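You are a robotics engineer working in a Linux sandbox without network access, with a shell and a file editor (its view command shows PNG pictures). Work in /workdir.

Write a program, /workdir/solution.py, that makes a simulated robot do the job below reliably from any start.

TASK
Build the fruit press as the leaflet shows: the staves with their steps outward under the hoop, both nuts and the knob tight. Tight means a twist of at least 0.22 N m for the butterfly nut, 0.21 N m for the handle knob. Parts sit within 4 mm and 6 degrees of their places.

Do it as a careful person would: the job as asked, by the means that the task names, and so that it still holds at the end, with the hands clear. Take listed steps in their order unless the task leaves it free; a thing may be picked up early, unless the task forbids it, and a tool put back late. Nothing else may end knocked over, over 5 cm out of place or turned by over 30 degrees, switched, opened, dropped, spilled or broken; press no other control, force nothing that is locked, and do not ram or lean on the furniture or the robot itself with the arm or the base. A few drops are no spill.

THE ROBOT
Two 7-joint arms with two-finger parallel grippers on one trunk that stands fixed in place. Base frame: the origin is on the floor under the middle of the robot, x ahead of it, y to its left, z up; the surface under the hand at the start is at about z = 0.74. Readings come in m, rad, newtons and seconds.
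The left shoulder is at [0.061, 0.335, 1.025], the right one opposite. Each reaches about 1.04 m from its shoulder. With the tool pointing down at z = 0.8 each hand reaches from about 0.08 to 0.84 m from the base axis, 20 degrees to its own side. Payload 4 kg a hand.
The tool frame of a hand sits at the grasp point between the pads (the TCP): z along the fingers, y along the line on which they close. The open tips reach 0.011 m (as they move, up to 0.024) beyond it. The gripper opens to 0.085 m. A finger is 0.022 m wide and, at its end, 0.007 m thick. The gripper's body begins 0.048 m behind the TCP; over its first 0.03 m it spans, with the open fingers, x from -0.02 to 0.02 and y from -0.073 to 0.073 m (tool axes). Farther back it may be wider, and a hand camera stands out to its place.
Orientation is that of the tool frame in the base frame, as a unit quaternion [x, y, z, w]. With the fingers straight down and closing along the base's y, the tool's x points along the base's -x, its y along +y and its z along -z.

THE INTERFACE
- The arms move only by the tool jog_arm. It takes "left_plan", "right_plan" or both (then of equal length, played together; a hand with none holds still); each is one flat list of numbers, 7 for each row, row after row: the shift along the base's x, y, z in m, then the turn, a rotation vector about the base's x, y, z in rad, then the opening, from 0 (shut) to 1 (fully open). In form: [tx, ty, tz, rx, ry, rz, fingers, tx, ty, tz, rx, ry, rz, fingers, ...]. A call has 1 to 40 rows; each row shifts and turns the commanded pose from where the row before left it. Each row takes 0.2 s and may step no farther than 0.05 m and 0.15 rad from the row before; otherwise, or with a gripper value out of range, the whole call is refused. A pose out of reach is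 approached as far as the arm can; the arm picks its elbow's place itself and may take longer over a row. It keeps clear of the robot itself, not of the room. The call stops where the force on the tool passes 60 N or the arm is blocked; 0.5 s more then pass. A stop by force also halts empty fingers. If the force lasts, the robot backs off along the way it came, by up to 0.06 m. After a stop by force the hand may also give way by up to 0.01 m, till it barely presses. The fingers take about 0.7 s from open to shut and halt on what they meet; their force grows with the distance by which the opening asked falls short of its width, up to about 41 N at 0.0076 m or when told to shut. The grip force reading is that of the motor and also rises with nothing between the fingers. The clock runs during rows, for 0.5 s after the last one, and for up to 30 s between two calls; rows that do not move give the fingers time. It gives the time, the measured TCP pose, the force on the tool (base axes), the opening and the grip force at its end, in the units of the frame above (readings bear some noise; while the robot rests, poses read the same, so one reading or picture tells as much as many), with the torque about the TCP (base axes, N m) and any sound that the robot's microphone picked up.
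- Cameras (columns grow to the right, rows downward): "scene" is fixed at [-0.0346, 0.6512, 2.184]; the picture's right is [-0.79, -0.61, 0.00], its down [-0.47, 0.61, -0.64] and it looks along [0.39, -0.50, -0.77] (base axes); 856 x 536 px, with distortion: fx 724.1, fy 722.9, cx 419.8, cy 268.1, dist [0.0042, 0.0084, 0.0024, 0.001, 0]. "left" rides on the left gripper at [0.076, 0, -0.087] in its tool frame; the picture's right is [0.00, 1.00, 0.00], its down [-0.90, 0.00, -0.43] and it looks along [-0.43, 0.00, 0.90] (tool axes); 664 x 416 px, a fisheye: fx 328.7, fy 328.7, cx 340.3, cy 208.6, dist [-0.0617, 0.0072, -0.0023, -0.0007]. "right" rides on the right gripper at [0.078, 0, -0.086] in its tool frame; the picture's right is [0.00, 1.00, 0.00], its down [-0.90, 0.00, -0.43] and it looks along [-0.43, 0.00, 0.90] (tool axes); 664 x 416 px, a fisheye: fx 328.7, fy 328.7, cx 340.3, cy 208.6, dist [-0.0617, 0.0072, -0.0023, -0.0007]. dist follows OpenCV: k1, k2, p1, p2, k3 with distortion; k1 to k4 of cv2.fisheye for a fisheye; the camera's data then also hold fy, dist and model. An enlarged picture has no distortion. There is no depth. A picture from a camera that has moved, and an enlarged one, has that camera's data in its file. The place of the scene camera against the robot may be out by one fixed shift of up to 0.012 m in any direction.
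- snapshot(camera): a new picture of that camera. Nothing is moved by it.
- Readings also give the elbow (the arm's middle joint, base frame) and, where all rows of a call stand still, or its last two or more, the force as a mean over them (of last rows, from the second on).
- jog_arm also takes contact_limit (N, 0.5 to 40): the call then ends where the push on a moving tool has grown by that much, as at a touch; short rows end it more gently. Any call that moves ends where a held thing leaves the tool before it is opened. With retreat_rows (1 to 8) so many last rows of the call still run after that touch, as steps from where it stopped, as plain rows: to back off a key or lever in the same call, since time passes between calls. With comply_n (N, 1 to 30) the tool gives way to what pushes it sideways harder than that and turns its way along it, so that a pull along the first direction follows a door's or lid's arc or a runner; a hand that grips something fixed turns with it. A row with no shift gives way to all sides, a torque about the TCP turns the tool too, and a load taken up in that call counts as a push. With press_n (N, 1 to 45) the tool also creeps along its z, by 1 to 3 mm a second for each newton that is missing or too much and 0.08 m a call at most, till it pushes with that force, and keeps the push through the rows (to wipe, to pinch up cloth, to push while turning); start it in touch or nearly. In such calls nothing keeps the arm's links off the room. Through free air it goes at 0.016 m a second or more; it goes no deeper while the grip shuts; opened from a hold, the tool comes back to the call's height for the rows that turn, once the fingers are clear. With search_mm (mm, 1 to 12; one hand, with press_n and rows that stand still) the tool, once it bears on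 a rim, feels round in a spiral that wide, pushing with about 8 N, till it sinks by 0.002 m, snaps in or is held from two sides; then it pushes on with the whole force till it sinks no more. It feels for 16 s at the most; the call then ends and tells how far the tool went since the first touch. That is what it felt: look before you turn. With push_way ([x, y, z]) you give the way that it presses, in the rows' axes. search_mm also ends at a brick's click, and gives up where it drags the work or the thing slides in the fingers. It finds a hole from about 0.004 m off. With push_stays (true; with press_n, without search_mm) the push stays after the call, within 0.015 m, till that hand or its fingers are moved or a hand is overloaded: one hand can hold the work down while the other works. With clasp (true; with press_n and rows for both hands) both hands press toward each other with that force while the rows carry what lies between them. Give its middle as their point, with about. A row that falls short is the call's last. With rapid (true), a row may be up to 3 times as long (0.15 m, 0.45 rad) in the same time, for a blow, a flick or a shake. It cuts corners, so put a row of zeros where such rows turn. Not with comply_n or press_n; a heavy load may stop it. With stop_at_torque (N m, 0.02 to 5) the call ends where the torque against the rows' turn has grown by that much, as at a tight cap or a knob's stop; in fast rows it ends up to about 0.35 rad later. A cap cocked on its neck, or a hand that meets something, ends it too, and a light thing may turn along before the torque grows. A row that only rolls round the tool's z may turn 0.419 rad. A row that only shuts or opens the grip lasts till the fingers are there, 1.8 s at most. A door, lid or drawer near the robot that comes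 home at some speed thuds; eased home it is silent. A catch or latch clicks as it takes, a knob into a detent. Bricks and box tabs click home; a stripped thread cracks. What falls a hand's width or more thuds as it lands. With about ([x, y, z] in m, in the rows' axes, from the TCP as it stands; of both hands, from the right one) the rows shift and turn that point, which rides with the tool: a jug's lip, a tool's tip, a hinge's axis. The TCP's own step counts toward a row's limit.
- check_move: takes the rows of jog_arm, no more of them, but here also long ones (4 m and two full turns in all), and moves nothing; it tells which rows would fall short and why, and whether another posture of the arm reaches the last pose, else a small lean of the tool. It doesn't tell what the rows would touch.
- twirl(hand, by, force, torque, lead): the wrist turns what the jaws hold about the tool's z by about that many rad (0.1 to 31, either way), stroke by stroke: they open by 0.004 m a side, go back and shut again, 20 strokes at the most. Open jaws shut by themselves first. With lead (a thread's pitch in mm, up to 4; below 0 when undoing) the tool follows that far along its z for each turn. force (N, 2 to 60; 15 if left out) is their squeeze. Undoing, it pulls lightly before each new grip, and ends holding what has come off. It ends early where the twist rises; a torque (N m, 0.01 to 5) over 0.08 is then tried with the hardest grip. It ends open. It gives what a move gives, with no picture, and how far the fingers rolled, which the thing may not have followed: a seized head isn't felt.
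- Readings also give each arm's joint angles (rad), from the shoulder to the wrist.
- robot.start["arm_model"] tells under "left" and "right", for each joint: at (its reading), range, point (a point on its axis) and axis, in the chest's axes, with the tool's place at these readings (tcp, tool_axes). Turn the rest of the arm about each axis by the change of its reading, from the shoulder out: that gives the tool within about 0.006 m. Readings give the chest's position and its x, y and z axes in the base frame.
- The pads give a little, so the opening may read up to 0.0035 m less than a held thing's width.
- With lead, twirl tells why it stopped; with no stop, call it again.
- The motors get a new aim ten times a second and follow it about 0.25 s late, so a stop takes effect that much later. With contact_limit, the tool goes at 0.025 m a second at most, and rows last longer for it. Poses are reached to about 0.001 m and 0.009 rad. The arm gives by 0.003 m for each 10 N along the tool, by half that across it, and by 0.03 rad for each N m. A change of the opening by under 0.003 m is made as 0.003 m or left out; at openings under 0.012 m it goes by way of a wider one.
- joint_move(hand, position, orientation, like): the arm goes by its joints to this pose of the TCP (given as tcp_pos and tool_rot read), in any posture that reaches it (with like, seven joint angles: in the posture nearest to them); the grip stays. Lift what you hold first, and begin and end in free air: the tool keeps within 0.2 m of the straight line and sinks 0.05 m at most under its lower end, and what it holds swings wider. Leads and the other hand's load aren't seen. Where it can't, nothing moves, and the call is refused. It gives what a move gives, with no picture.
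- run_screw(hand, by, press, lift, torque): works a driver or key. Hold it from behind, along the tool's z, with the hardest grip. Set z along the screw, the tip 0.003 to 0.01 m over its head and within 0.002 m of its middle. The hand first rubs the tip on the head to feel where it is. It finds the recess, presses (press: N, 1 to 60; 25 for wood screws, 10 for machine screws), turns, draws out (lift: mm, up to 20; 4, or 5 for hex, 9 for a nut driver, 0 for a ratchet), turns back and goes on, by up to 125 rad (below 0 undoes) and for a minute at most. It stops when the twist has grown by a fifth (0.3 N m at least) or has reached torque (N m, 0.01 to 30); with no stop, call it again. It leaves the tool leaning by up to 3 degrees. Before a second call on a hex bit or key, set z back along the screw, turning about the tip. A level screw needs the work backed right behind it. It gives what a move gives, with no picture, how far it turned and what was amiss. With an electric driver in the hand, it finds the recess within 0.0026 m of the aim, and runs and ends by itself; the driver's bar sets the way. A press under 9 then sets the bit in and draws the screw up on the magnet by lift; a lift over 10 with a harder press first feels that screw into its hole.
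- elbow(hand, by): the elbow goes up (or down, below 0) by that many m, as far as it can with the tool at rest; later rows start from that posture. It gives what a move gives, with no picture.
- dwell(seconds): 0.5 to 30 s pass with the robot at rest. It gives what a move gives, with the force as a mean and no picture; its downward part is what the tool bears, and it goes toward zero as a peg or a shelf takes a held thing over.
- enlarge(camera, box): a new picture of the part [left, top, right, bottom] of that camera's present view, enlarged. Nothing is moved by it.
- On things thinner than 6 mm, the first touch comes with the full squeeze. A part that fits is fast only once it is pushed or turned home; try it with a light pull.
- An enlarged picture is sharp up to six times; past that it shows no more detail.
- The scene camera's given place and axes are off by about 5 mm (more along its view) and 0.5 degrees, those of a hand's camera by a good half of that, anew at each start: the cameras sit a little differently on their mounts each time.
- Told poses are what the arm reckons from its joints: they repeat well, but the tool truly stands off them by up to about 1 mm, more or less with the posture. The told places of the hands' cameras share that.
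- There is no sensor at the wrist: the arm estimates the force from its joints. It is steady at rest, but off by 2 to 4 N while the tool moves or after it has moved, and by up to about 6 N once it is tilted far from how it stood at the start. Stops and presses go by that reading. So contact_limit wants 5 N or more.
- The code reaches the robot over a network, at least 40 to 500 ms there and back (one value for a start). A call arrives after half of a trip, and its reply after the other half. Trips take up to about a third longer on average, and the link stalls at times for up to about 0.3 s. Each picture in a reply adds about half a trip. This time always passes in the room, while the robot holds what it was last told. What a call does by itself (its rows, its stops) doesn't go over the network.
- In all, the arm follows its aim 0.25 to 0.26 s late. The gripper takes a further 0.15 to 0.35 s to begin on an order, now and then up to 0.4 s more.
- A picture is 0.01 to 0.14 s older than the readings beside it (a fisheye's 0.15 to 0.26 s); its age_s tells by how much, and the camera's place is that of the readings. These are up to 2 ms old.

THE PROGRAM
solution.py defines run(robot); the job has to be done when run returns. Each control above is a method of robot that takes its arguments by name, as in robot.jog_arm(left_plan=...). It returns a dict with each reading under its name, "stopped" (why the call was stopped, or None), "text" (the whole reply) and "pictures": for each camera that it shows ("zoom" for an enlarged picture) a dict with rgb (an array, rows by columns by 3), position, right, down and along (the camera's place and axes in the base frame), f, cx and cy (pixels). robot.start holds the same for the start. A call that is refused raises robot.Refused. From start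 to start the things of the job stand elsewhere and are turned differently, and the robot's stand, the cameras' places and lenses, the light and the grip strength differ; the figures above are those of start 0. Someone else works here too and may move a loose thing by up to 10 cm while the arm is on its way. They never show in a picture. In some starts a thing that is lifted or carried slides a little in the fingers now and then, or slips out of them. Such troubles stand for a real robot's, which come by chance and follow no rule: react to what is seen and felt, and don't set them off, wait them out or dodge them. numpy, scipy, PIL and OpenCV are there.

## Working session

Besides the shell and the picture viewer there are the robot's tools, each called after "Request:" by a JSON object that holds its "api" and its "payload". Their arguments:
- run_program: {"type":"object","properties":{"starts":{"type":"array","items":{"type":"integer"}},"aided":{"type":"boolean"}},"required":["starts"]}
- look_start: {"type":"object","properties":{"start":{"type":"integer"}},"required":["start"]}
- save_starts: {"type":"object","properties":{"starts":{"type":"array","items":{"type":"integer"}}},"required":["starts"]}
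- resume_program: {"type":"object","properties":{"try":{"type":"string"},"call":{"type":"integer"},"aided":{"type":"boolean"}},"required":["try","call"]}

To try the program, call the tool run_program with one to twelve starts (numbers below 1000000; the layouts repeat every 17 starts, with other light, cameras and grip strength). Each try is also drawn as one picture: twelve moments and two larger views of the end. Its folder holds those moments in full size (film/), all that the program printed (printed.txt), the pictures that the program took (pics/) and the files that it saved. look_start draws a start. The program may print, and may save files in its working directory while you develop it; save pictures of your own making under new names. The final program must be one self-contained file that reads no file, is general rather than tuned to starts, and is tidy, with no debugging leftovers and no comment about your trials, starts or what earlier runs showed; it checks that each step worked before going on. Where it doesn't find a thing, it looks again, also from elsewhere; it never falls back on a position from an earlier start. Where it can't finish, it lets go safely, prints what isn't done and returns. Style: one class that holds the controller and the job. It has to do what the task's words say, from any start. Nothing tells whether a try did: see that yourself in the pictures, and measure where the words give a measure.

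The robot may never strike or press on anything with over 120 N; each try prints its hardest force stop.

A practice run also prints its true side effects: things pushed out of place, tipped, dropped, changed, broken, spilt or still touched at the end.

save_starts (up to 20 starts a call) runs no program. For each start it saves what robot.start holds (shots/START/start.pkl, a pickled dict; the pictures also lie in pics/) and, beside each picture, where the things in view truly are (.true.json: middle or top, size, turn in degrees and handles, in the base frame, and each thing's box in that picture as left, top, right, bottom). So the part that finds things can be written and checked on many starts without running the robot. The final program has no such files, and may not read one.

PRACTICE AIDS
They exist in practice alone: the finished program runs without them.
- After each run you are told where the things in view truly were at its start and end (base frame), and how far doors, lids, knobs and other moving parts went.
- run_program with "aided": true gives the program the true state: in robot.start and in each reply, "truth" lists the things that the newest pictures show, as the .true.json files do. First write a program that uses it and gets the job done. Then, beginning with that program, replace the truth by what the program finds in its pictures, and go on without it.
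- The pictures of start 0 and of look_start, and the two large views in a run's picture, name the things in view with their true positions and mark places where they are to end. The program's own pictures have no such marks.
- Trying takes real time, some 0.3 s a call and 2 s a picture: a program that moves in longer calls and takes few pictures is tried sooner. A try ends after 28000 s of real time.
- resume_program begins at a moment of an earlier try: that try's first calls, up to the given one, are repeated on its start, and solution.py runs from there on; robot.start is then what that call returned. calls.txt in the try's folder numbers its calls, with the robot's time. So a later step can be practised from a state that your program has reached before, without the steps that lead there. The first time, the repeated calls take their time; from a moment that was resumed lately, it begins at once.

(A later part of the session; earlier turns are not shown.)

```bash
cd /workdir; ls; wc -l src/*; cat src/d_builder.py | sed -n 1,520p
```

```text
__pycache__
dev
pics
runs
shots
solution.py
src
start0
  177 src/a_geometry.py
  275 src/b_shapes.py
  293 src/c_pictures.py
  910 src/d_builder.py
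 1655 total
# ---------------------------------------------------------------- the controller and the job

class PressBuilder:
    """Keeps track of every thing on the table, and assembles the press with both arms.

    A thing has a place relative to its parent: a hand, another thing, or the base frame (None).
    A setback raises RuntimeError; the step is then tried again after a new survey.
    """

    PARK = {hand: pose(0.42, 0.48 * SIDE[hand], 1.08, rz=90 * DEG * SIDE[hand]) @ DOWN for hand in HANDS}
    PARKED_JOINTS = np.array([-0.3, 0.19, 0.1, 1.53, -0.02, 1.42, -1.15])
    LOOKOUTS = ({"left": ((0.48, 0.05, 1.08), (0.6, 0.27, 1.05), (0.45, 0.47, 1.08)),
                 "right": ((0.48, -0.1, 1.08), (0.6, -0.33, 1.05), (0.45, -0.5, 1.08))},
                {"left": ((0.61, 0.1, 1.03), (0.42, 0.25, 1.06), (0.6, 0.42, 1.05)),
                 "right": ((0.61, -0.14, 1.03), (0.42, -0.3, 1.06), (0.6, -0.48, 1.05))})
    ATTEMPTS = 12
    GAP = 18 * MM
    LIFT = 18 * MM

    def __init__(self, robot):
        self.robot = robot
        self.reading, self.tool = {}, {}
        self.note(robot.start)
        self.opening = {hand: 1.0 for hand in HANDS}
        self.mount = {hand: NOMINAL_MOUNT for hand in HANDS}
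        self.lens = {hand: robot.start["pictures"][hand] for hand in HANDS}
        self.table_edge = self.tabletop = None
        self.berth = np.zeros(2)
        self.random = np.random.default_rng(0)
        self.surveys = 0
        self.unsettled = False
        self.things = {}
        for name in ("leaflet", "basin", "beam", "rack 1", "rack 2", "hoop", "handle", "nut 1", "nut 2", "knob"):
            self.add(name)
        for k in range(10):
            self.add(f"stave {k + 1}", f"rack {k // 5 + 1}", RACK_SLOTS[k % 5])

    # ------------------------------------------------------------ what is where

    def add(self, name, parent=None, place=None):
        kind = name.split()[0]
        self.things[name] = Record(name=name, kind=kind, shape=SHAPES[kind], parent=parent, place=place,
                                   grasp=None, seat=None, fast=False, haunts=[], views=[], misses=[])

    def where(self, thing):
        """The thing's pose in the base frame, or None while it is lost."""
        if thing.parent is None or thing.place is None:
            return thing.place
        parent = self.tool[thing.parent] if thing.parent in HANDS else self.where(self.things[thing.parent])
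        return None if parent is None else parent @ thing.place

    def children(self, name):
        return [thing for thing in self.things.values() if thing.parent == name]

    def held(self, hand):
        return next(iter(self.children(hand)), None)

    def group(self, thing):
        return [thing] + self.children(thing.name)

    def bodies(self, things):
        return [(thing.shape, self.where(thing)) for thing in things if self.where(thing) is not None]

    def others(self, things):
        names = [thing.name for thing in things if thing is not None]
        return [thing for thing in self.things.values() if thing.name not in names]

    def missing(self):
        return [thing.name for thing in self.things.values() if self.where(thing) is None]

    def bulk(self, things):
        """Points that outline the things, in the base frame."""
        return np.vstack([np.zeros((0, 3))] + [apply(place, shape.bulk) for shape, place in self.bodies(things)])

    def lose(self, thing, why):
        """Forgets where a thing is, and reports the setback."""
        thing.haunts, thing.views, thing.misses = thing.haunts[:2] + [self.where(thing)], [], []
        thing.parent = thing.place = thing.seat = None
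        raise RuntimeError(f"the {thing.name} {why}")

    def attach(self, thing, parent):
        place = self.where(thing)
        if parent is not None:
            place = inv(self.tool[parent] if parent in HANDS else self.where(self.things[parent])) @ place
        thing.parent, thing.place = parent, place

    # ------------------------------------------------------------ moving

    def note(self, reply):
        self.reading.update(reply)
        for hand in HANDS:
            if hand + "_tcp_pos" in reply:
                self.tool[hand] = pose(*reply[hand + "_tcp_pos"], *Rotation.from_quat(reply[hand + "_tool_rot"]).as_rotvec())
        return reply

    def call(self, control, **arguments):
        try:
            return self.note(getattr(self.robot, control)(**arguments))
        except self.robot.Refused as refusal:
            raise RuntimeError(f"{control} was refused: {refusal}") from refusal

    def angles(self, hand):
        return np.array(self.reading[hand + "_joint angles"])

    def width(self, hand):
        return self.reading[hand + "_width"]

    def jog(self, hand, rows, **options):
        """Plays rows of shift and turn; returns why they were stopped, if they were."""
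        for first in range(0, len(rows), 40):
            plan = [float(value) for row in rows[first:first + 40] for value in (*row, self.opening[hand])]
            stopped = self.call("jog_arm", **{hand + "_plan": plan}, **options)["stopped"]
            if stopped:
                return stopped
        return None

    def move(self, hand, *goals, pace=0.045, **options):
        """Goes through the goals; returns why it was stopped, if it was."""
        here, rows = self.tool[hand], []
        roll = -SIDE[hand] * self.angles(hand)[6]
        for goal in goals:
            for there in glide(hand, here, goal, roll, pace):
                rows.append(np.r_[there[:3, 3] - here[:3, 3], numbers(there @ inv(here))[3:]])
                here, roll = there, roll + wrap(roll_of(hand, there) - roll)
        return self.jog(hand, rows + [np.zeros(6)], **options)

    def go(self, hand, *goals, **options):
        """A move through free air, which has to arrive, and with what the hand holds."""
        for way in (goals, goals[-1:]):
            stopped = self.move(hand, *way, **options)
            self.check_hold(hand)
            if stopped:
                raise RuntimeError(f"the {hand} hand was stopped: {stopped}")
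            miss = numbers(inv(goals[-1]) @ self.tool[hand])
            if norm(miss[:3]) < 0.008 and norm(miss[3:]) < 0.05:
                return
            if norm(miss[:3]) > 0.02 or norm(miss[3:]) > 0.1:
                break
        raise RuntimeError(f"the {hand} hand fell short")

    def set_width(self, hand, width):
        self.opening[hand] = min(1.0, width / FULL_WIDTH)
        self.jog(hand, [np.zeros(6)])

    def check_hold(self, hand):
        thing = self.held(hand)
        if thing is not None and self.width(hand) < max(0.5 * thing.grasp.width, thing.grasp.width - 0.012):
            self.lose(thing, "left the fingers")

    def cruise_height(self, hand, tool):
        """The height of the TCP at which the hand, so turned, and its load pass over everything."""
        lowest = apply(tool, gripper_model(0.0).bulk)[:, 2].min()
        load = self.held(hand)
        if load is not None:
            lowest = min(lowest, apply(tool @ load.place, load.shape.bulk)[:, 2].min())
        standing = self.bulk(self.others([*map(self.held, HANDS), self.things["leaflet"]]))
        top = standing[:, 2].max(initial=TABLE + (0.225 if self.things["basin"].place is None else 0))
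        return tool[2, 3] - lowest + top + 0.015

    def travel(self, hand, goal, width=None):
        """Goes up, over everything and down to the goal, with the other hand out of the way."""
        for other in HANDS:
            flipped = self.angles(other)[[1, 5]].min() < 0
            if flipped or (other != hand and SIDE[other] * self.tool[other][1, 3] < 0.4):
                self.park(other)
        here = self.tool[hand]
        height = max(self.cruise_height(hand, here), self.cruise_height(hand, goal))
        if width is not None:
            self.go(hand, *ascent(hand, here, height))
            self.opening[hand] = min(1.0, width / FULL_WIDTH)
            here = self.tool[hand]
        self.go(hand, *ascent(hand, here, height), *ascent(hand, goal, height)[::-1], goal)

    def park(self, hand):
        """Takes the hand aside; an arm that has got into an odd posture is led back by its joints."""
        way_up = ascent(hand, self.tool[hand], self.cruise_height(hand, self.tool[hand]))
        stopped = self.move(hand, *way_up, self.PARK[hand])
        self.check_hold(hand)
        if stopped:
            raise RuntimeError(f"the {hand} hand was stopped: {stopped}")
        oddness = np.abs(self.angles(hand) - self.PARKED_JOINTS).max()
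        if oddness > 1:
            for angles in np.linspace(self.angles(hand), self.PARKED_JOINTS, int(oddness / 0.15) + 2)[1:]:
                tool = pose(*self.reading["chest position"]) @ tool_at(self.robot.start["arm_model"][hand], angles)
                with contextlib.suppress(RuntimeError):
                    self.call("joint_move", hand=hand, position=tool[:3, 3].tolist(), like=angles.tolist(),
                              orientation=Rotation.from_matrix(tool[:3, :3]).as_quat().tolist())
        self.go(hand, self.PARK[hand])

    # ------------------------------------------------------------ seeing

    def picture(self, hand, points=None):
        """A view from the hand's camera: the whole of it, or enlarged on these points."""
        if points is None:
            picture = self.call("snapshot", camera=hand)["pictures"][hand]
        else:
            lens = self.lens[hand]
            wide = Record(camera=self.tool[hand] @ self.mount[hand], f=lens["f"], centre=(lens["cx"], lens["cy"]),
                          fisheye=lens["dist"][:4])
            size = np.array(lens["rgb"].shape[1::-1])
            pixels = np.clip(project(wide, points), 0, size)
            side = int(np.clip(np.ptp(pixels, axis=0).max() + 30, 110, size[1]))
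            corner = np.clip((pixels.min(0) + pixels.max(0) - side) / 2, 0, size - side).astype(int)
            picture = self.call("enlarge", camera=hand, box=[*corner.tolist(), *(corner + side).tolist()])["pictures"]["zoom"]
        view = make_view(picture, self.mount[hand], self.width(hand))
        self.tool[hand] = view.tool
        return view

    def calibrate(self, hand):
        """Learns how the camera sits on its mount from the open pads."""
        pads = pads_model()
        views = []
        for chosen, limits in ((pads.points, (0.007,) * 3 + (0.008,) * 3),
                               (pads.points[pads.points[:, 1] > 0], (0.002,) * 3 + (0.01,) * 3),
                               (pads.points[pads.points[:, 1] < 0], (0.002,) * 3 + (0.01,) * 3)):
            views.append(self.picture(hand, apply(self.tool[hand], chosen)))
            for view in views:
                view.camera = self.mount[hand]
            motion, agreement = fit_edges(views, [(pads, np.eye(4))], lambda view: [], self.mount[hand], limits)
            self.mount[hand] = inv(motion) @ self.mount[hand]
        if agreement < 0.6:
            raise RuntimeError(f"the {hand} camera could not be calibrated")

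    def match(self, views, things, frame, limits):
        """Fits things, as one rigid group, to the views; the rest of the scene may hide parts of them."""
        rest = self.bodies(self.others(things))
        return fit_edges(views, self.bodies(things), lambda view: rest + [(gripper_model(view.width, False), view.tool)],
                         frame, limits)

    def refit(self, views, thing, leeway):
        """Corrects the place of a loose thing, with what stands in it; returns how well the views agree."""
        leeway = min(leeway, thing.shape.radius / 2)
        turn = leeway / thing.shape.radius
        if upright := stands(thing.place):
            frame = thing.place = settled(thing.place)
            limits = (leeway, 0.05 if thing.kind == "leaflet" else leeway, 0.002, 0.004, 0.004, turn)
        else:
            frame, limits = thing.place @ pose(*thing.shape.middle), (leeway,) * 3 + (turn,) * 3
        motion, agreement = self.match(views, self.group(thing), frame, limits)
        thing.place = motion @ thing.place
        if not upright:
            thing.place = raised(thing.place, max(0.0, TABLE - self.bulk([thing])[:, 2].min()))
        return agreement

    def match_warily(self, view, thing, frame, narrow, wide):
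        """Fits a thing within narrow limits; a fit within the wide ones is believed only if it is clearly better."""
        near, far = (self.match([view], [thing], frame, limits) for limits in (narrow, wide))
        return far if far[1] > near[1] + 0.12 else near

    def refit_held(self, view, thing):
        """Corrects the place of a thing between the pads, where it may have slid or swung."""
        turn = 1 / max(thing.shape.radius, 0.02)
        motion, agreement = self.match_warily(view, thing, view.tool @ pose(z=0.014),
                                              (0.001, 0.0006, 0.001, 0.012, 0.001 * turn, 0.015),
                                              (0.004, 0.0006, 0.007, 0.012, 0.007 * turn, 0.015))
        thing.place = inv(view.tool) @ motion @ self.where(thing)
        return agreement

    def standing_matches(self, views, thing):
        """The likeliest (score, pose) of a lost thing, by its colour and outline, if it stands on the table."""
        colour, yaws = LOOKS[thing.kind]
        members = [(thing.shape, np.eye(4))]
        allowed = self.tabletop
        if thing.kind == "rack":
            members += [(child.shape, child.place) for child in self.children(thing.name)]
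        if thing.kind == "leaflet":
            members = [(model([box(0, 14, -211, 211, 0, 6, "paper")]), np.eye(4))]
            allowed = allowed & (MAP_X > self.table_edge + 0.2)[:, None]
        maps = colour_maps(views, colour, self.bodies(self.things.values()))
        return [match for match in best_matches(maps, stencil(members), np.array(yaws) * DEG, allowed, 4) if match[0] > 0.2]

    def search_standing(self, views, thing):
        """Seeks a lost thing all over the table, first by its colour and outline and then by its edges."""
        best, best_place = 0.85, None
        for likeness, thing.place in self.standing_matches(views, thing):
            agreement = self.refit(views, thing, 0.013)
            if agreement > 0.35 and likeness + agreement > best:
                best, best_place = likeness + agreement, thing.place
        thing.place = best_place

    def look_round(self, spot, radius):
        """Wide and enlarged views of a spot from three sides."""
        hand = min(HANDS, key=lambda hand: norm(spot - SHOULDER[hand]) + (self.held(hand) is not None))
        wide, close = [], []
        for turn in (-90 * DEG, 0, 90 * DEG):
            tool = pose(*spot, rz=heading(spot - SHOULDER[hand]) + turn) @ pose(0.05) @ DOWN
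            self.travel(hand, drawn_in(hand, raised(tool, self.cruise_height(hand, tool) - tool[2, 3])))
            wide.append(add_maps(self.picture(hand)))
            close.append(self.picture(hand, spot + radius * grid((-1, 1), (-1, 1), (0,))))
        return wide, close

    def fallen_matches(self, views, thing, region):
        """The likeliest (score, pose) of a lost part in any attitude, within a region of the map."""
        colour, known = LOOKS[thing.kind][0], self.bodies(self.things.values())
        blobs = np.argwhere((colour_maps(views, colour, known) > 0.6) & region)
        if len(blobs) < 10:
            return []
        seeds = np.column_stack((MAP_X[blobs[:, 1]], MAP_Y[blobs[:, 2]], TABLE + np.array(LEVELS)[blobs[:, 0]]))
        evidence = [colour_evidence(view, colour, known, self.tabletop) for view in views]
        return fit_outline(views, evidence, thing.shape, seeds, self.random)

    def search_anyhow(self, views, thing):
        """Seeks a part that may have been moved or have fallen, and looks closely at each likely spot."""
        shape = thing.shape
        likely = [place for _, place in self.standing_matches(views, thing)] + thing.haunts
        fallen = [place for _, place in self.fallen_matches(views, thing, self.tabletop)]
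        leads = []
        for thing.place in likely + fallen:
            leads.append((self.refit(views, thing, 0.008), apply(thing.place, shape.middle)))
        for _ in range(3):
            thing.place = None
            if not leads:
                return
            spot = max(leads, key=lambda lead: lead[0])[1]
            leads = [lead for lead in leads if norm(lead[1] - spot) > 0.04]
            wide, close = self.look_round(spot, shape.radius + 0.02)
            region = self.tabletop & (np.hypot(MAP_X[:, None] - spot[0], MAP_Y - spot[1]) < shape.radius + 0.02)
            places = [place for place in likely if norm(apply(place, shape.middle) - spot) < 0.04]
            for _, place in self.fallen_matches(wide, thing, region):
                places += likenesses(shape, place)
            fits = []
            for thing.place in places:
                if thing.place[2, 2] > 0 or thing.kind not in REVERSIBLE:
                    self.refit(close, thing, 0.008)
                    fits.append((self.refit(close, thing, 0.003), thing.place))
            agreement, thing.place = max(fits, key=lambda fit: fit[0], default=(0, None))
            self.debug("ANYHOW", thing.name, np.round(spot, 3), np.round(sorted(fit[0] for fit in fits)[::-1][:5], 2), thing.place is not None and np.round(numbers(thing.place), 3))
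            if agreement > 0.55:
                thing.views = [] if stands(thing.place) else close[::2]
                return
        thing.place = None

    def find_tabletop(self, views):
        """Marks the cells of the map that lie on the table: beyond its edges the floor and the wall look warm."""
        warmth = colour_maps(views, "warm", [])[0]
        ahead = warmth[:140, np.abs(MAP_Y) < 0.5].mean(1)
        self.table_edge = MAP_X[3 + np.argmax(ahead[:-6] - ahead[6:])]
        beyond = MAP_Y[warmth[(MAP_X > self.table_edge) & (MAP_X < 0.85)].mean(0) > 0.3]
        left, right = beyond[beyond > 0.49].min(initial=1), beyond[beyond < -0.57].max(initial=-1)
        self.tabletop = (MAP_X > self.table_edge + 0.004)[:, None] & (MAP_Y > right + 0.006) & (MAP_Y < left - 0.006)

    def survey(self):
        """Looks over the whole table, confirms what is known and seeks what is not; past a load, only the basin."""
        views = []
        for hand in sorted(HANDS, key=lambda hand: SIDE[hand] * self.tool[hand][1, 3]):
            if self.held(hand) is None:
                self.park(hand)
                self.opening[hand] = 1.0
            for spot in self.LOOKOUTS[self.surveys % 2][hand]:
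                self.travel(hand, pose(*spot, rz=90 * DEG * SIDE[hand]) @ DOWN)
                views.append(add_maps(self.picture(hand)))
        self.surveys += 1
        if self.tabletop is None:
            self.find_tabletop(views)
        loose = self.children(None)
        if any(map(self.held, HANDS)):
            loose = [self.things["basin"]]
        for thing in loose:
            known = thing.place
            if known is not None and thing.kind != "leaflet" and self.refit(views, thing, 0.004) < 0.5:
                thing.haunts, thing.place = [known], None
            elif thing.views:
                thing.place = known
        for thing in loose:
            if thing.place is None and (self.surveys == 1 or thing.kind not in ENTRY):
                self.search_standing(views, thing)
        for thing in loose:
            if thing.place is None and thing.kind in ENTRY:
                self.search_anyhow(views, thing)

    def observe(self, hand, thing, points=None):
        """Measures a thing, with what stands in it, and what the hand holds, in one enlarged picture."""
        load = self.held(hand)
        view = self.picture(hand, self.bulk([thing]) if points is None else points)
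        root = thing if thing.parent is None else self.things[thing.parent]
        if self.refit([view] + root.views, root, 0.006) < 0.33:
            self.lose(root, "is not where it was")
        if load is not None and self.refit_held(view, load) < 0.3:
            self.check_hold(hand)
            raise RuntimeError(f"the {load.name} sits askew in the fingers")
        return view

    def check_in_rack(self, view, stave):
        """Makes sure that a stave stands in its slot of the rack, and which way its step faces."""
        agreements = []
        for _ in BOTH_ENDS:
            agreements.append(self.match([view], [stave], self.where(stave), (0.001,) * 3 + (0.01,) * 3)[1])
            stave.place = stave.place @ HALF_TURN
        if max(agreements) < 0.45:
            self.lose(stave, "is not in its rack")
        if agreements[1] > agreements[0] + 0.15:
            stave.place = stave.place @ HALF_TURN
            raise RuntimeError(f"the {stave.name} faces the other way")

    def check_in_seat(self, hand, thing):
        """Lifts the open hand and measures that the thing sits where it should."""
        self.go(hand, drawn_in(hand, raised(self.tool[hand], 0.04)), pace=0.02)
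        view = self.observe(hand, thing)
        turns = np.full(3, 0.002 / max(thing.shape.radius, 0.05))
        motion, agreement = self.match_warily(view, thing, self.where(thing), (0.001, 0.001, 0.001, *turns),
                                              (0.002, 0.002, 0.01, *3 * turns))
        if agreement < 0.4:
            self.lose(thing, "is not in its seat")
        found = motion @ self.where(thing)
        off = numbers(inv(self.where(thing)) @ found)
        if norm((*off[:2], max(off[2], 0))) > 3.2 * MM or norm(off[3:5]) > 5 * DEG:
            thing.parent, thing.place, thing.seat = None, found, None
            raise RuntimeError(f"the {thing.name} is not home")

    def follow_on_stud(self, hand, thing):
        """Measures how far a nut or the knob has turned on its stud, and how high it stands."""
        basin = self.things["basin"]
        view = self.picture(hand, apply(self.where(thing), 2 * thing.shape.bulk))
        frame = [part for part in self.group(basin) if part is not thing]
        basin.place = self.match([view], frame, basin.place, (0.003, 0.003, 0.001, 0.002, 0.002, 0.02))[0] @ basin.place
        expected, best = thing.place, 0.0
        for yaw in (0, 30, -30, 60, -60, 90) if thing.kind == "nut" else (0, 15):
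            thing.place = expected @ pose(rz=yaw * DEG)
            motion, agreement = self.match([view], [thing], self.where(thing), (0.0005, 0.0005, 0.004, 0.01, 0.01, 0.4))
            if agreement > best:
                best, found = agreement, inv(basin.place) @ motion @ self.where(thing)
            if best > 0.75:
                break
        if best < 0.35:
            self.lose(thing, "is not on its stud")
        thing.place = pose(*thing.seat[:2, 3], found[2, 3], rz=heading(found[:3, 0]))

    # ------------------------------------------------------------ planning

    @staticmethod
    def approachable(hand, tool, width, obstacles):
        """Whether the gripper, so far open, clears the table and the obstacle points on its way down to a pose."""
        gripper = gripper_model(round(width, 3))
        if apply(tool, gripper.bulk)[:, 2].min() < TABLE + 1 * MM:
            return False
        for step in [raised(tool, height) for height in (0, 0.01, 0.02, 0.035)] + ascent(hand, tool, 0.95):
            local = apply(inv(step), obstacles)
            local = local[((local > gripper.low - 0.01) & (local < gripper.high + 0.01)).all(1)]
            if distances(gripper, local).min(initial=1) < 2.5 * MM:
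                return False
        return True

    def picks(self, thing, place=None, final=False):
        """Every (cost, hand, grasp) that can lift a thing: at a place, or where it is, but for those that failed there."""
        place, misses = (self.where(thing), thing.misses) if place is None else (place, [])
        obstacles = np.vstack((self.bulk(self.others([thing])), apply(place, thing.shape.bulk)))
        found = []
        for hand, grip in itertools.product(HANDS, GRASPS[thing.kind]):
            grip = off_the_table(place, grip)
            tool = place @ grip.place
            cost = grip.cost + strain(hand, tool) + strain(hand, raised(tool, self.LIFT))
            in_sight = (tool @ NOMINAL_MOUNT)[2, 2] < -0.48
            if (np.isfinite(cost) and in_sight and (grip.final or not final)
                    and sum(alike(grip, miss) for miss in misses) < 2):
                for grip.opening, risk in ((grip.width + self.GAP, 0), (grip.width + 8 * MM, 1.5)):
                    if self.approachable(hand, tool, grip.opening, obstacles):
                        found.append((cost + risk, hand, grip))
                        break
        return found

    def route(self, thing, picks, goals, height):
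        """The easiest pick that brings a thing down from a height onto one of the goals, or None."""
        obstacles = self.bulk(self.others([thing]))
        options = [Record(cost=cost + 2 * strain(hand, raised(goal @ grip.place, height)), hand=hand, grip=grip, index=k)
                   for cost, hand, grip in picks for k, goal in enumerate(goals)]
        for option in sorted(options, key=lambda option: option.cost):
            tool = goals[option.index] @ option.grip.place
            if (np.isfinite(option.cost + strain(option.hand, tool))
                    and self.approachable(option.hand, tool, option.grip.width + 0.012, obstacles)):
                return option
        return None

    def route_to_seat(self, thing, seats, place=None):
        goals = [self.things["basin"].place @ seat for seat in seats]
        return self.route(thing, self.picks(thing, place, True), goals, ENTRY[thing.kind] + 0.008)

    def free_places(self, thing, attitudes, keep_clear):
        """For one spot of the table after another, the handiest first, the poses in which a thing has room there."""
        crowd = KDTree(np.vstack((self.bulk(self.others([thing])), keep_clear))[:, :2])
        spots = grid(np.arange(self.table_edge + 0.06, 0.69, 0.03), np.arange(-0.44, 0.43, 0.03))
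        stretch = np.min([norm(spots - SHOULDER[hand][:2], axis=1) for hand in HANDS], axis=0)
        effort = norm(spots - self.where(thing)[:2, 3], axis=1) + 3 * np.maximum(np.abs(stretch - 0.52) - 0.06, 0)
        rests = [pose(*-apply(attitude, thing.shape.middle)[:2], TABLE - apply(attitude, thing.shape.points)[:, 2].min())
                 @ attitude for attitude in attitudes]
        for spot in spots[np.argsort(effort)]:
            if crowd.query(spot)[0] > (0.08 if thing.kind == "stave" else 0.035):
                places = [pose(*spot, rz=yaw) @ rest for yaw in ANY_WAY[::2] for rest in rests]
                outlines = [apply(place, thing.shape.bulk)[:, :2] for place in places]
                yield [place for place, outline in zip(places, outlines)
                       if crowd.query(outline)[0].min() > 0.035 and outline[:, 0].min() > self.table_edge + 0.02]

    def route_aside(self, thing, picks, seats=None, keep_clear=np.zeros((0, 3))):
        """A pick and a free place that bring a thing on: upright if that can be, or else lying ready to be stood up."""
        def within_tilt(picks, attitudes):
            return [pick for pick in picks if any((attitude @ pick[2].place)[2, 2] < -0.55 for attitude in attitudes)]

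        def leads_on(place):
            if not stands(place):
                return within_tilt(self.picks(thing, place), UPRIGHT)
            return self.route_to_seat(thing, seats, place) if seats else self.picks(thing, place, True)

        for attitudes in (UPRIGHT, LEANING, LYING) if thing.kind in THREADED else (UPRIGHT, LYING):
            fitting = within_tilt(picks, attitudes)
            for places in itertools.islice(self.free_places(thing, attitudes, keep_clear), 60 if fitting else 0):
                while option := self.route(thing, fitting, places, self.LIFT):
                    option.place = places.pop(option.index)
                    if leads_on(settled(option.place)):
                        return option
        return None

    def route_into_open(self, thing):
        """A hand, its pose with shut fingers on a hemmed-in part, and the shift that frees the part best; or None."""
        place, outline, obstacles = self.where(thing), self.bulk([thing]), self.bulk(self.others([thing]))
        crowd = KDTree(obstacles)
        room = min(crowd.query(outline)[0].min() - 1.5 * MM, 0.004)
        middle = apply(place, thing.shape.middle)
        top = outline[norm((outline - middle)[:, :2], axis=1) < 0.012, 2].max(initial=middle[2])
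        tools = [pose(*middle[:2], top + tip_reach(0.0), rz=yaw) @ DOWN for yaw in ANY_WAY[::2]]
        options = []
        for length, way in itertools.product((0.025, 0.05, 0.09, 0.14), heading(place[:3, 2]) + ANY_WAY[::2]):
```

```bash
cd /workdir; sed -n 520,910p src/d_builder.py
```

```text
        for length, way in itertools.product((0.025, 0.05, 0.09, 0.14), heading(place[:3, 2]) + ANY_WAY[::2]):
            shift = pose(length * np.cos(way), length * np.sin(way))
            track = np.vstack([outline + share * shift[:3, 3] for share in np.linspace(0, 1, 12)])
            if crowd.query(track)[0].min() > room and track[:, 0].min() > self.table_edge + 0.01:
                ease = sum(np.exp(-cost) for cost, _, _ in self.picks(thing, shift @ place)) / (length + 0.05)
                options += [Record(cost=strain(hand, tool) + strain(hand, shift @ tool) - np.log(ease), hand=hand,
                                   tool=tool, shift=shift) for hand in HANDS for tool in tools if ease > 0]
        for option in sorted(options, key=lambda option: option.cost):
            if np.isfinite(option.cost) and all(self.approachable(option.hand, tool, 0.0, obstacles)
                                                for tool in (option.tool, option.shift @ option.tool)):
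                return option
        return None

    def basin_goal(self):
        """Where to draw the basin so that both arms can work on it, or None if it stands well enough."""
        basin = self.things["basin"]

        def overreach(shift):
            centre, *posts = apply(basin.place, [(x * MM, 0, 0) for x in (0, POST, -POST)])[:, :2] + shift
            reaches = [norm(centre - SHOULDER["left"][:2]) - 0.615, norm(centre - SHOULDER["right"][:2]) - 0.63,
                       *(norm(post - SHOULDER["right"][:2]) - 0.66 for post in posts)]
            return np.maximum(reaches, 0) @ (2, 1, 0.5, 0.5)

        if overreach(0) < 0.02:
            return None
        outline = apply(basin.place, basin.shape.bulk[::5])
        tall = outline[:, 2] > TABLE + 0.06
        racks = [self.things["rack 1"], self.things["rack 2"]]
        fixed = KDTree(self.bulk(racks + [self.things["leaflet"]])[:, :2])
        staves = KDTree(self.bulk([thing for rack in racks for thing in self.group(rack)])[:, :2])
        shifts = grid(np.arange(-0.3, 0.101, 0.01), np.arange(-0.2, 0.301, 0.01))
        costs = norm(shifts, axis=1) + 5 * np.array([overreach(shift) for shift in shifts])
        best, best_cost = None, 5 * overreach(0) - 0.03
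        for k in np.argsort(costs):
            if costs[k] >= best_cost:
                break
            goal, moved = pose(*shifts[k]) @ basin.place, outline[:, :2] + shifts[k]
            if (goal[0, 3] > self.table_edge + 0.114 and fixed.query(moved)[0].min() > 0.02
                    and staves.query(moved[tall])[0].min() > 0.08
                    and fixed.query(self.sweep(goal)[:, :2])[0].min() > 0.008):
                cost = costs[k] + 0.04 * len(self.in_the_way(goal))
                if cost < best_cost:
                    best, best_cost = goal, cost
        return best

    def sweep(self, goal):
        """Points that the basin passes over on its way to a goal."""
        basin = self.things["basin"]
        outline = apply(basin.place, basin.shape.bulk[basin.shape.bulk[:, 2] < 0.026][::2])
        return np.vstack([outline + share * (goal - basin.place)[:3, 3] for share in np.linspace(0.1, 1, 10)])

    def in_the_way(self, goal):
        """The loose parts that the basin would brush on its way to a goal, or would hem in there."""
        passed = KDTree(self.sweep(goal)[:, :2])
        final = KDTree(apply(goal, SHAPES["basin"].bulk)[:, :2])
        outlines = [(thing, self.bulk([thing])[:, :2]) for thing in self.children(None)
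                    if thing.kind in ENTRY and thing.place is not None]
        return [thing for thing, outline in outlines
                if passed.query(outline)[0].min() < 0.012 or final.query(outline)[0].min() < 0.025]

    # ------------------------------------------------------------ handling

    def take(self, hand, thing, grip):
        """Comes down on a thing, measuring it on the way, and shuts the fingers on it."""
        target = self.where(thing) @ grip.place
        thing.misses.append(grip)
        self.travel(hand, ascent(hand, target, self.cruise_height(hand, target))[-1], grip.opening)
        view = self.observe(hand, thing)
        if thing.parent is not None:
            self.check_in_rack(view, thing)
        for height in [0.035] if target[2, 3] > 0.83 else [0.1, 0.035]:
            self.go(hand, drawn_in(hand, raised(self.where(thing) @ grip.place, height)), pace=0.03)
            self.observe(hand, thing)
        target = self.where(thing) @ grip.place
        self.go(hand, drawn_in(hand, raised(target, 0.025)), target, contact_limit=12)
        self.set_width(hand, 0)
        if abs(self.width(hand) - grip.width + 1.5 * MM) > 3.5 * MM:
            self.set_width(hand, grip.opening)
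            raise RuntimeError(f"the fingers missed the {thing.name}")
        x, _, z, _, turn, _ = numbers(inv(self.tool[hand]) @ target)
        thing.haunts, thing.views, thing.misses = [self.where(thing)], [], []
        thing.parent, thing.place, thing.grasp = hand, pose(x, 0, z, ry=turn) @ inv(grip.place), grip

    def pick_up(self, hand, thing, grip):
        self.take(hand, thing, grip)
        self.go(hand, raised(self.tool[hand], self.LIFT), pace=0.02)

    def release(self, hand, parent):
        thing = self.held(hand)
        self.attach(thing, parent)
        self.set_width(hand, thing.grasp.width + 0.012)

    def lower(self, hand, distance, force):
        """Goes straight down, by this distance at most, till the tool meets that force."""
        self.move(hand, raised(self.tool[hand], -distance), pace=0.004, contact_limit=force)
        self.check_hold(hand)

    def set_down(self, hand, thing, place):
        """Stands the held thing on the table and looks that it has stayed there."""
        self.travel(hand, raised(place, 0.03) @ inv(thing.place))
        self.refit_held(self.picture(hand, self.bulk([thing])), thing)
        self.go(hand, raised(place, 0.012) @ inv(thing.place), contact_limit=12)
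        self.lower(hand, 0.024, 6)
        self.release(hand, None)
        thing.place = settled(pose(*(thing.place - place)[:2, 3]) @ place)
        self.go(hand, drawn_in(hand, raised(self.tool[hand], 0.04)), pace=0.02)
        self.observe(hand, thing)

    def slide_clear(self, thing):
        """Presses the shut fingers on a part that can't be grasped where it lies, and slides it into the open."""
        option = self.route_into_open(thing)
        thing.misses = []
        if option is None:
            raise RuntimeError(f"no way was found to move the {thing.name}")
        hand = option.hand
        self.travel(hand, raised(option.tool, 0.012), 0.0)
        self.lower(hand, 0.018, 5)
        self.move(hand, option.shift @ self.tool[hand], pace=0.004)
        self.go(hand, drawn_in(hand, raised(self.tool[hand], 0.04)), pace=0.02)
        thing.haunts, thing.parent, thing.place = [self.where(thing)], None, option.shift @ self.where(thing)
        self.lose(thing, "had to be slid clear")

    def set_aside(self, thing, **needs):
        option = self.route_aside(thing, self.picks(thing), **needs)
        if option is None:
            self.slide_clear(thing)
        else:
            self.pick_up(option.hand, thing, option.grip)
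            self.set_down(option.hand, thing, option.place)

    def draw_basin(self, goal):
        """Clears the way and slides the basin along the table, held by the side that leads."""
        basin = self.things["basin"]
        for thing in self.in_the_way(goal):
            self.set_aside(thing, keep_clear=self.sweep(goal))
        way = unit((goal - basin.place)[:3, 3])
        picks = [(cost - 6 * unit(basin.place[:3, :3] @ (grip.place[:3, 3] * (1, 1, 0))) @ way, hand, grip)
                 for cost, hand, grip in self.picks(basin)]
        option = self.route(basin, picks, [goal], self.LIFT)
        if option is None:
            raise RuntimeError("no way was found to move the basin")
        hand = option.hand
        self.take(hand, basin, option.grip)
        target = pose(*(goal - self.where(basin))[:2, 3]) @ self.tool[hand]
        try:
            if not self.move(hand, target, pace=0.012):
                self.jog(hand, [np.r_[(self.tool[hand] - target)[:3, 3], 0, 0, 0]])
        finally:
            if basin.parent == hand:
                self.release(hand, None)
        self.go(hand, *ascent(hand, self.tool[hand], self.cruise_height(hand, self.tool[hand])))
        self.refit([self.picture(hand)], basin, 0.03)
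        self.observe(hand, basin)

    def align(self, hand, thing, seat):
        """Brings the held thing to just above its entry, by pictures that show it together with its seat."""
        basin = self.things["basin"]

        def above(height):
            return raised(basin.place @ seat, ENTRY[thing.kind] + height) @ inv(thing.place)

        def error():
            return numbers(inv(above(0.003) @ thing.place) @ self.where(thing))

        def look():
            near = self.bulk(self.group(basin))
            near = near[norm(near - (basin.place @ seat)[:3, 3], axis=1) < thing.shape.radius + 0.02]
            self.observe(hand, basin, np.vstack((self.bulk([thing]), near)))

        if norm(error()[:3]) > 0.02:
            self.travel(hand, ascent(hand, above(0.03), self.cruise_height(hand, above(0)))[-1])
            look()
            self.go(hand, *ascent(hand, above(0.012), self.tool[hand][2, 3])[::-1], above(0.012), pace=0.03)
        for _ in range(3):
            look()
            off = error()
            self.debug("align", np.round(off * 1000, 1))
            self.go(hand, above(0.003))
            if norm(off[:2]) < 1.5 * MM and norm(off[3:]) * thing.shape.radius < 1.5 * MM:
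                break
        for _ in range(2):
            off = (above(0.003) @ thing.place - self.where(thing))[:2, 3]
            if norm(off) > 0.5 * MM:
                self.go(hand, pose(*0.8 * off) @ self.tool[hand])

    def gap(self, thing, seat):
        """How far a thing stands above its seat."""
        return self.where(thing)[2, 3] - (self.things["basin"].place @ seat)[2, 3]

    def lower_beam(self, hand, beam, seat, nudge):
        """Rests the beam on its studs, swings it about the one in sight till the hidden hole catches, and lowers it."""
        resting = raised(self.tool[hand], ENTRY["beam"] - 0.0055 - self.gap(beam, seat))
        holes = apply(self.where(beam), [(POST * MM, 0, 0), (-POST * MM, 0, 0)])
        pivot = max(holes, key=lambda hole: hole @ resting[:3, 0])
        self.move(hand, *(pose(*pivot, rz=nudge + swing) @ pose(*-pivot) @ resting
                          for swing in (0, 0.018, -0.018, 0.008, -0.006, 0)), pace=0.001)
        self.check_hold(hand)
        self.debug("rest", round(self.gap(beam, seat) * 1000, 1))
        if self.gap(beam, seat) < ENTRY["beam"] - 0.0025:
            self.lower(hand, self.gap(beam, seat) + 0.006, 11)
        if 0.002 < self.gap(beam, seat) < 0.02:
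            self.lower(hand, self.gap(beam, seat) + 0.006, 16)

    def back_out(self, hand, thing, seat):
        """Lifts a thing that did not go in clear of its seat; if it has wedged, it is first turned level."""
        clear = raised(self.tool[hand], ENTRY[thing.kind] + 0.012 - self.gap(thing, seat))
        if self.move(hand, clear, contact_limit=16):
            self.refit_held(self.picture(hand, self.bulk([thing])), thing)
            self.go(hand, raised(self.things["basin"].place @ seat, self.gap(thing, seat)) @ inv(thing.place), pace=0.002)
            self.go(hand, raised(self.tool[hand], ENTRY[thing.kind] + 0.012 - self.gap(thing, seat)), pace=0.004)
        self.check_hold(hand)

    def insert(self, hand, thing, seat):
        """Sets the held thing into its seat, or onto the start of its thread; feels for the way in if need be."""
        engaged, force = (THREAD_LENGTH + 0.0025, 8) if thing.kind in THREADED else (0.006, 14)
        thing.haunts.append(raised(self.things["basin"].place @ seat, THREAD_LENGTH * (thing.kind in THREADED)))
        for nudge in (0, 0.013, -0.013):
            self.align(hand, thing, seat)
            if thing.kind == "beam":
                self.lower_beam(hand, thing, seat, nudge)
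            else:
                self.lower(hand, self.gap(thing, seat) + 0.006, force)
                if self.gap(thing, seat) > engaged:
                    self.debug("gap", thing.name, round(self.gap(thing, seat) * 1000, 1))
                    self.jog(hand, [np.zeros(6)] * 3, press_n=force, search_mm=5, push_way=[0, 0, -1])
                    self.check_hold(hand)
            self.debug("gap", thing.name, round(self.gap(thing, seat) * 1000, 1))
            if self.gap(thing, seat) < engaged:
                self.release(hand, "basin")
                thing.seat = seat
                thing.place = raised(seat, THREAD_LENGTH if thing.kind in THREADED else 0)
                return
            self.back_out(hand, thing, seat)
        raise RuntimeError(f"the {thing.name} did not go in")

    def regrip(self, hand, thing, grips):
        """Winds the open hand back round a nut or the knob on its stud, and shuts it there."""
        grip = min(grips, key=lambda grip: abs(roll_of(hand, self.where(thing) @ grip.place) - 1.0))
        target = self.where(thing) @ grip.place
        target = pose(*target[:3, 3], rz=heading(target[:3, 0])) @ DOWN
        self.go(hand, raised(target, max(0.0, self.tool[hand][2, 3] - target[2, 3])), target)
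        self.set_width(hand, 0)
        return grip

    def tighten(self, hand, thing):
        """Turns a nut or the knob down its stud, till it has come tight and a fresh grip hardly turns it further."""
        basin = self.things["basin"]
        wide = 2 * thing.shape.high[0] + self.GAP
        stops, slips, firm = 0, 0, False
        for _ in range(20):
            self.set_width(hand, wide)
            self.follow_on_stud(hand, thing)
            gap = self.gap(thing, thing.seat)
            self.debug("stud gap", round(gap * 1000, 1), stops, slips, "yaw", round(heading(thing.place[:3, 0]), 3))
            if firm and gap < 2 * MM:
                return
            by_hub = thing.kind == "nut" and gap < 3 * PITCH
            grip = self.regrip(hand, thing, HUB_GRASPS if by_hub else [grip for grip in GRASPS[thing.kind] if grip.final])
            try:
                reply = self.call("twirl", hand=hand, by=3.1 if by_hub or gap < PITCH else 4 * np.pi, force=15,
                                  torque=TWIST if slips < 4 else TWIST_WHEN_SLIPPING, lead=PITCH / MM)
            finally:
                self.opening[hand] = wide / FULL_WIDTH
            stopped = "torque" in (reply["stopped"] or "")
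            firm = stopped and stops > 0 and reply["fingers rolled"] < 1.2
            stops += stopped
            slips += not stopped and gap < PITCH
            turned = inv(basin.place) @ self.tool[hand] @ inv(grip.place)
            thing.place = pose(*thing.seat[:2, 3], max(turned[2, 3], thing.seat[2, 3]), rz=heading(turned[:3, 0]))
        raise RuntimeError(f"the {thing.name} did not come tight")

    # ------------------------------------------------------------ the job

    def open_seats(self, seats):
        taken = [thing.seat[:3, 3] for thing in self.children("basin") if thing.fast]
        return [seat for seat in seats if all(norm(seat[:3, 3] - place) > 0.005 for place in taken)]

    def prepare(self):
        for hand in sorted(HANDS, key=lambda hand: SIDE[hand] * self.tool[hand][1, 3]):
            self.park(hand)
        for hand in HANDS:
            self.calibrate(hand)
        self.survey()
        if self.missing() and self.surveys < 3:
            raise RuntimeError(f"not found: {', '.join(self.missing())}")
        return True

    def place_basin(self):
        """One move that brings the basin nearer; tells whether none was needed."""
        basin = self.things["basin"]
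        if basin.place is None:
            raise RuntimeError("the basin was not found")
        goal = self.basin_goal() if norm(basin.place[:2, 3] - self.berth) > 0.02 else None
        if goal is not None and self.picks(basin):
            self.draw_basin(goal)
            return False
        self.berth = basin.place[:2, 3]
        return True

    def advance(self, kind, seats):
        """One move toward having another part of this kind in one of the seats; tells whether it now is."""
        if not self.place_basin():
            return False
        parts = [thing for thing in self.things.values()
                 if thing.kind == kind and not thing.fast and self.where(thing) is not None]
        if not parts:
            raise RuntimeError(f"no {kind} was found")
        thing = next((thing for thing in parts if thing.seat is not None), None)
        if thing is None:
            routes = [(self.route_to_seat(thing, seats), thing) for thing in parts]
            option, thing = max(routes, key=lambda route: route[0].cost - 10 * len(route[1].misses) if route[0] else -np.inf)
            if option is None:
                self.set_aside(max(parts, key=lambda thing: len(self.picks(thing))), seats=seats)
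                return False
            hand = option.hand
            self.debug("FIT", thing.name, hand, round(option.cost, 2))
            self.pick_up(hand, thing, option.grip)
            self.insert(hand, thing, seats[option.index])
        else:
            hand = self.return_to(thing)
        if kind in THREADED:
            self.tighten(hand, thing)
        self.check_in_seat(hand, thing)
        thing.fast = True
        return True

    def return_to(self, thing):
        """Brings the hand that suits it back round a part that is in its seat; returns that hand."""
        option = self.route(thing, self.picks(thing, self.where(thing), True), [self.where(thing)], 0)
        if option is None:
            raise RuntimeError(f"the {thing.name} is out of reach")
        target = self.where(thing) @ option.grip.place
        self.travel(option.hand, raised(target, 0.03), option.grip.opening)
        self.go(option.hand, target, contact_limit=12)
        return option.hand

    def recover(self):
        """Sets down what a hand still holds, and looks over the table anew."""
        for hand in HANDS:
            self.jog(hand, [np.zeros(6)])
            self.check_hold(hand)
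            if thing := self.held(hand):
                self.survey()
                option = self.route_aside(thing, [(0, hand, thing.grasp)])
                if option is None:
                    raise RuntimeError(f"there is no room for the {thing.name}")
                self.set_down(hand, thing, option.place)
        self.survey()
        if self.missing():
            self.survey()
        self.unsettled = False

    def persist(self, action, *arguments):
        """Repeats an action till it reports success, and recovers from its setbacks; tells whether it did."""
        for _ in range(self.ATTEMPTS):
            try:
                if self.unsettled:
                    self.recover()
                if action(*arguments):
                    return True
            except RuntimeError as setback:
                self.debug("SETBACK", setback)
                print(f"Setback: {setback}.")
                self.unsettled = self.surveys > 0
        return False

    def withdraw(self):
        """Lets go of anything still held, as low as it will go, and takes both hands away."""
        for hand in sorted(HANDS, key=lambda hand: SIDE[hand] * self.tool[hand][1, 3]):
            if self.held(hand) is not None:
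                self.lower(hand, self.tool[hand][2, 3] - TABLE, 6)
                self.release(hand, None)
            self.park(hand)
        return True

    def run(self):
        steps = list(STEPS)
        if self.persist(self.prepare) and self.persist(self.place_basin):
            while steps:
                _, kind, seats = steps[0]
                if not self.open_seats(seats):
                    steps.pop(0)
                elif not self.persist(self.advance, kind, self.open_seats(seats)):
                    break
        self.unsettled = False
        self.persist(self.withdraw)
        print(f"Not done: {', '.join(title for title, _, _ in steps)}." if steps else "The press is built.")


def run(robot):
    PressBuilder(robot).run()
```

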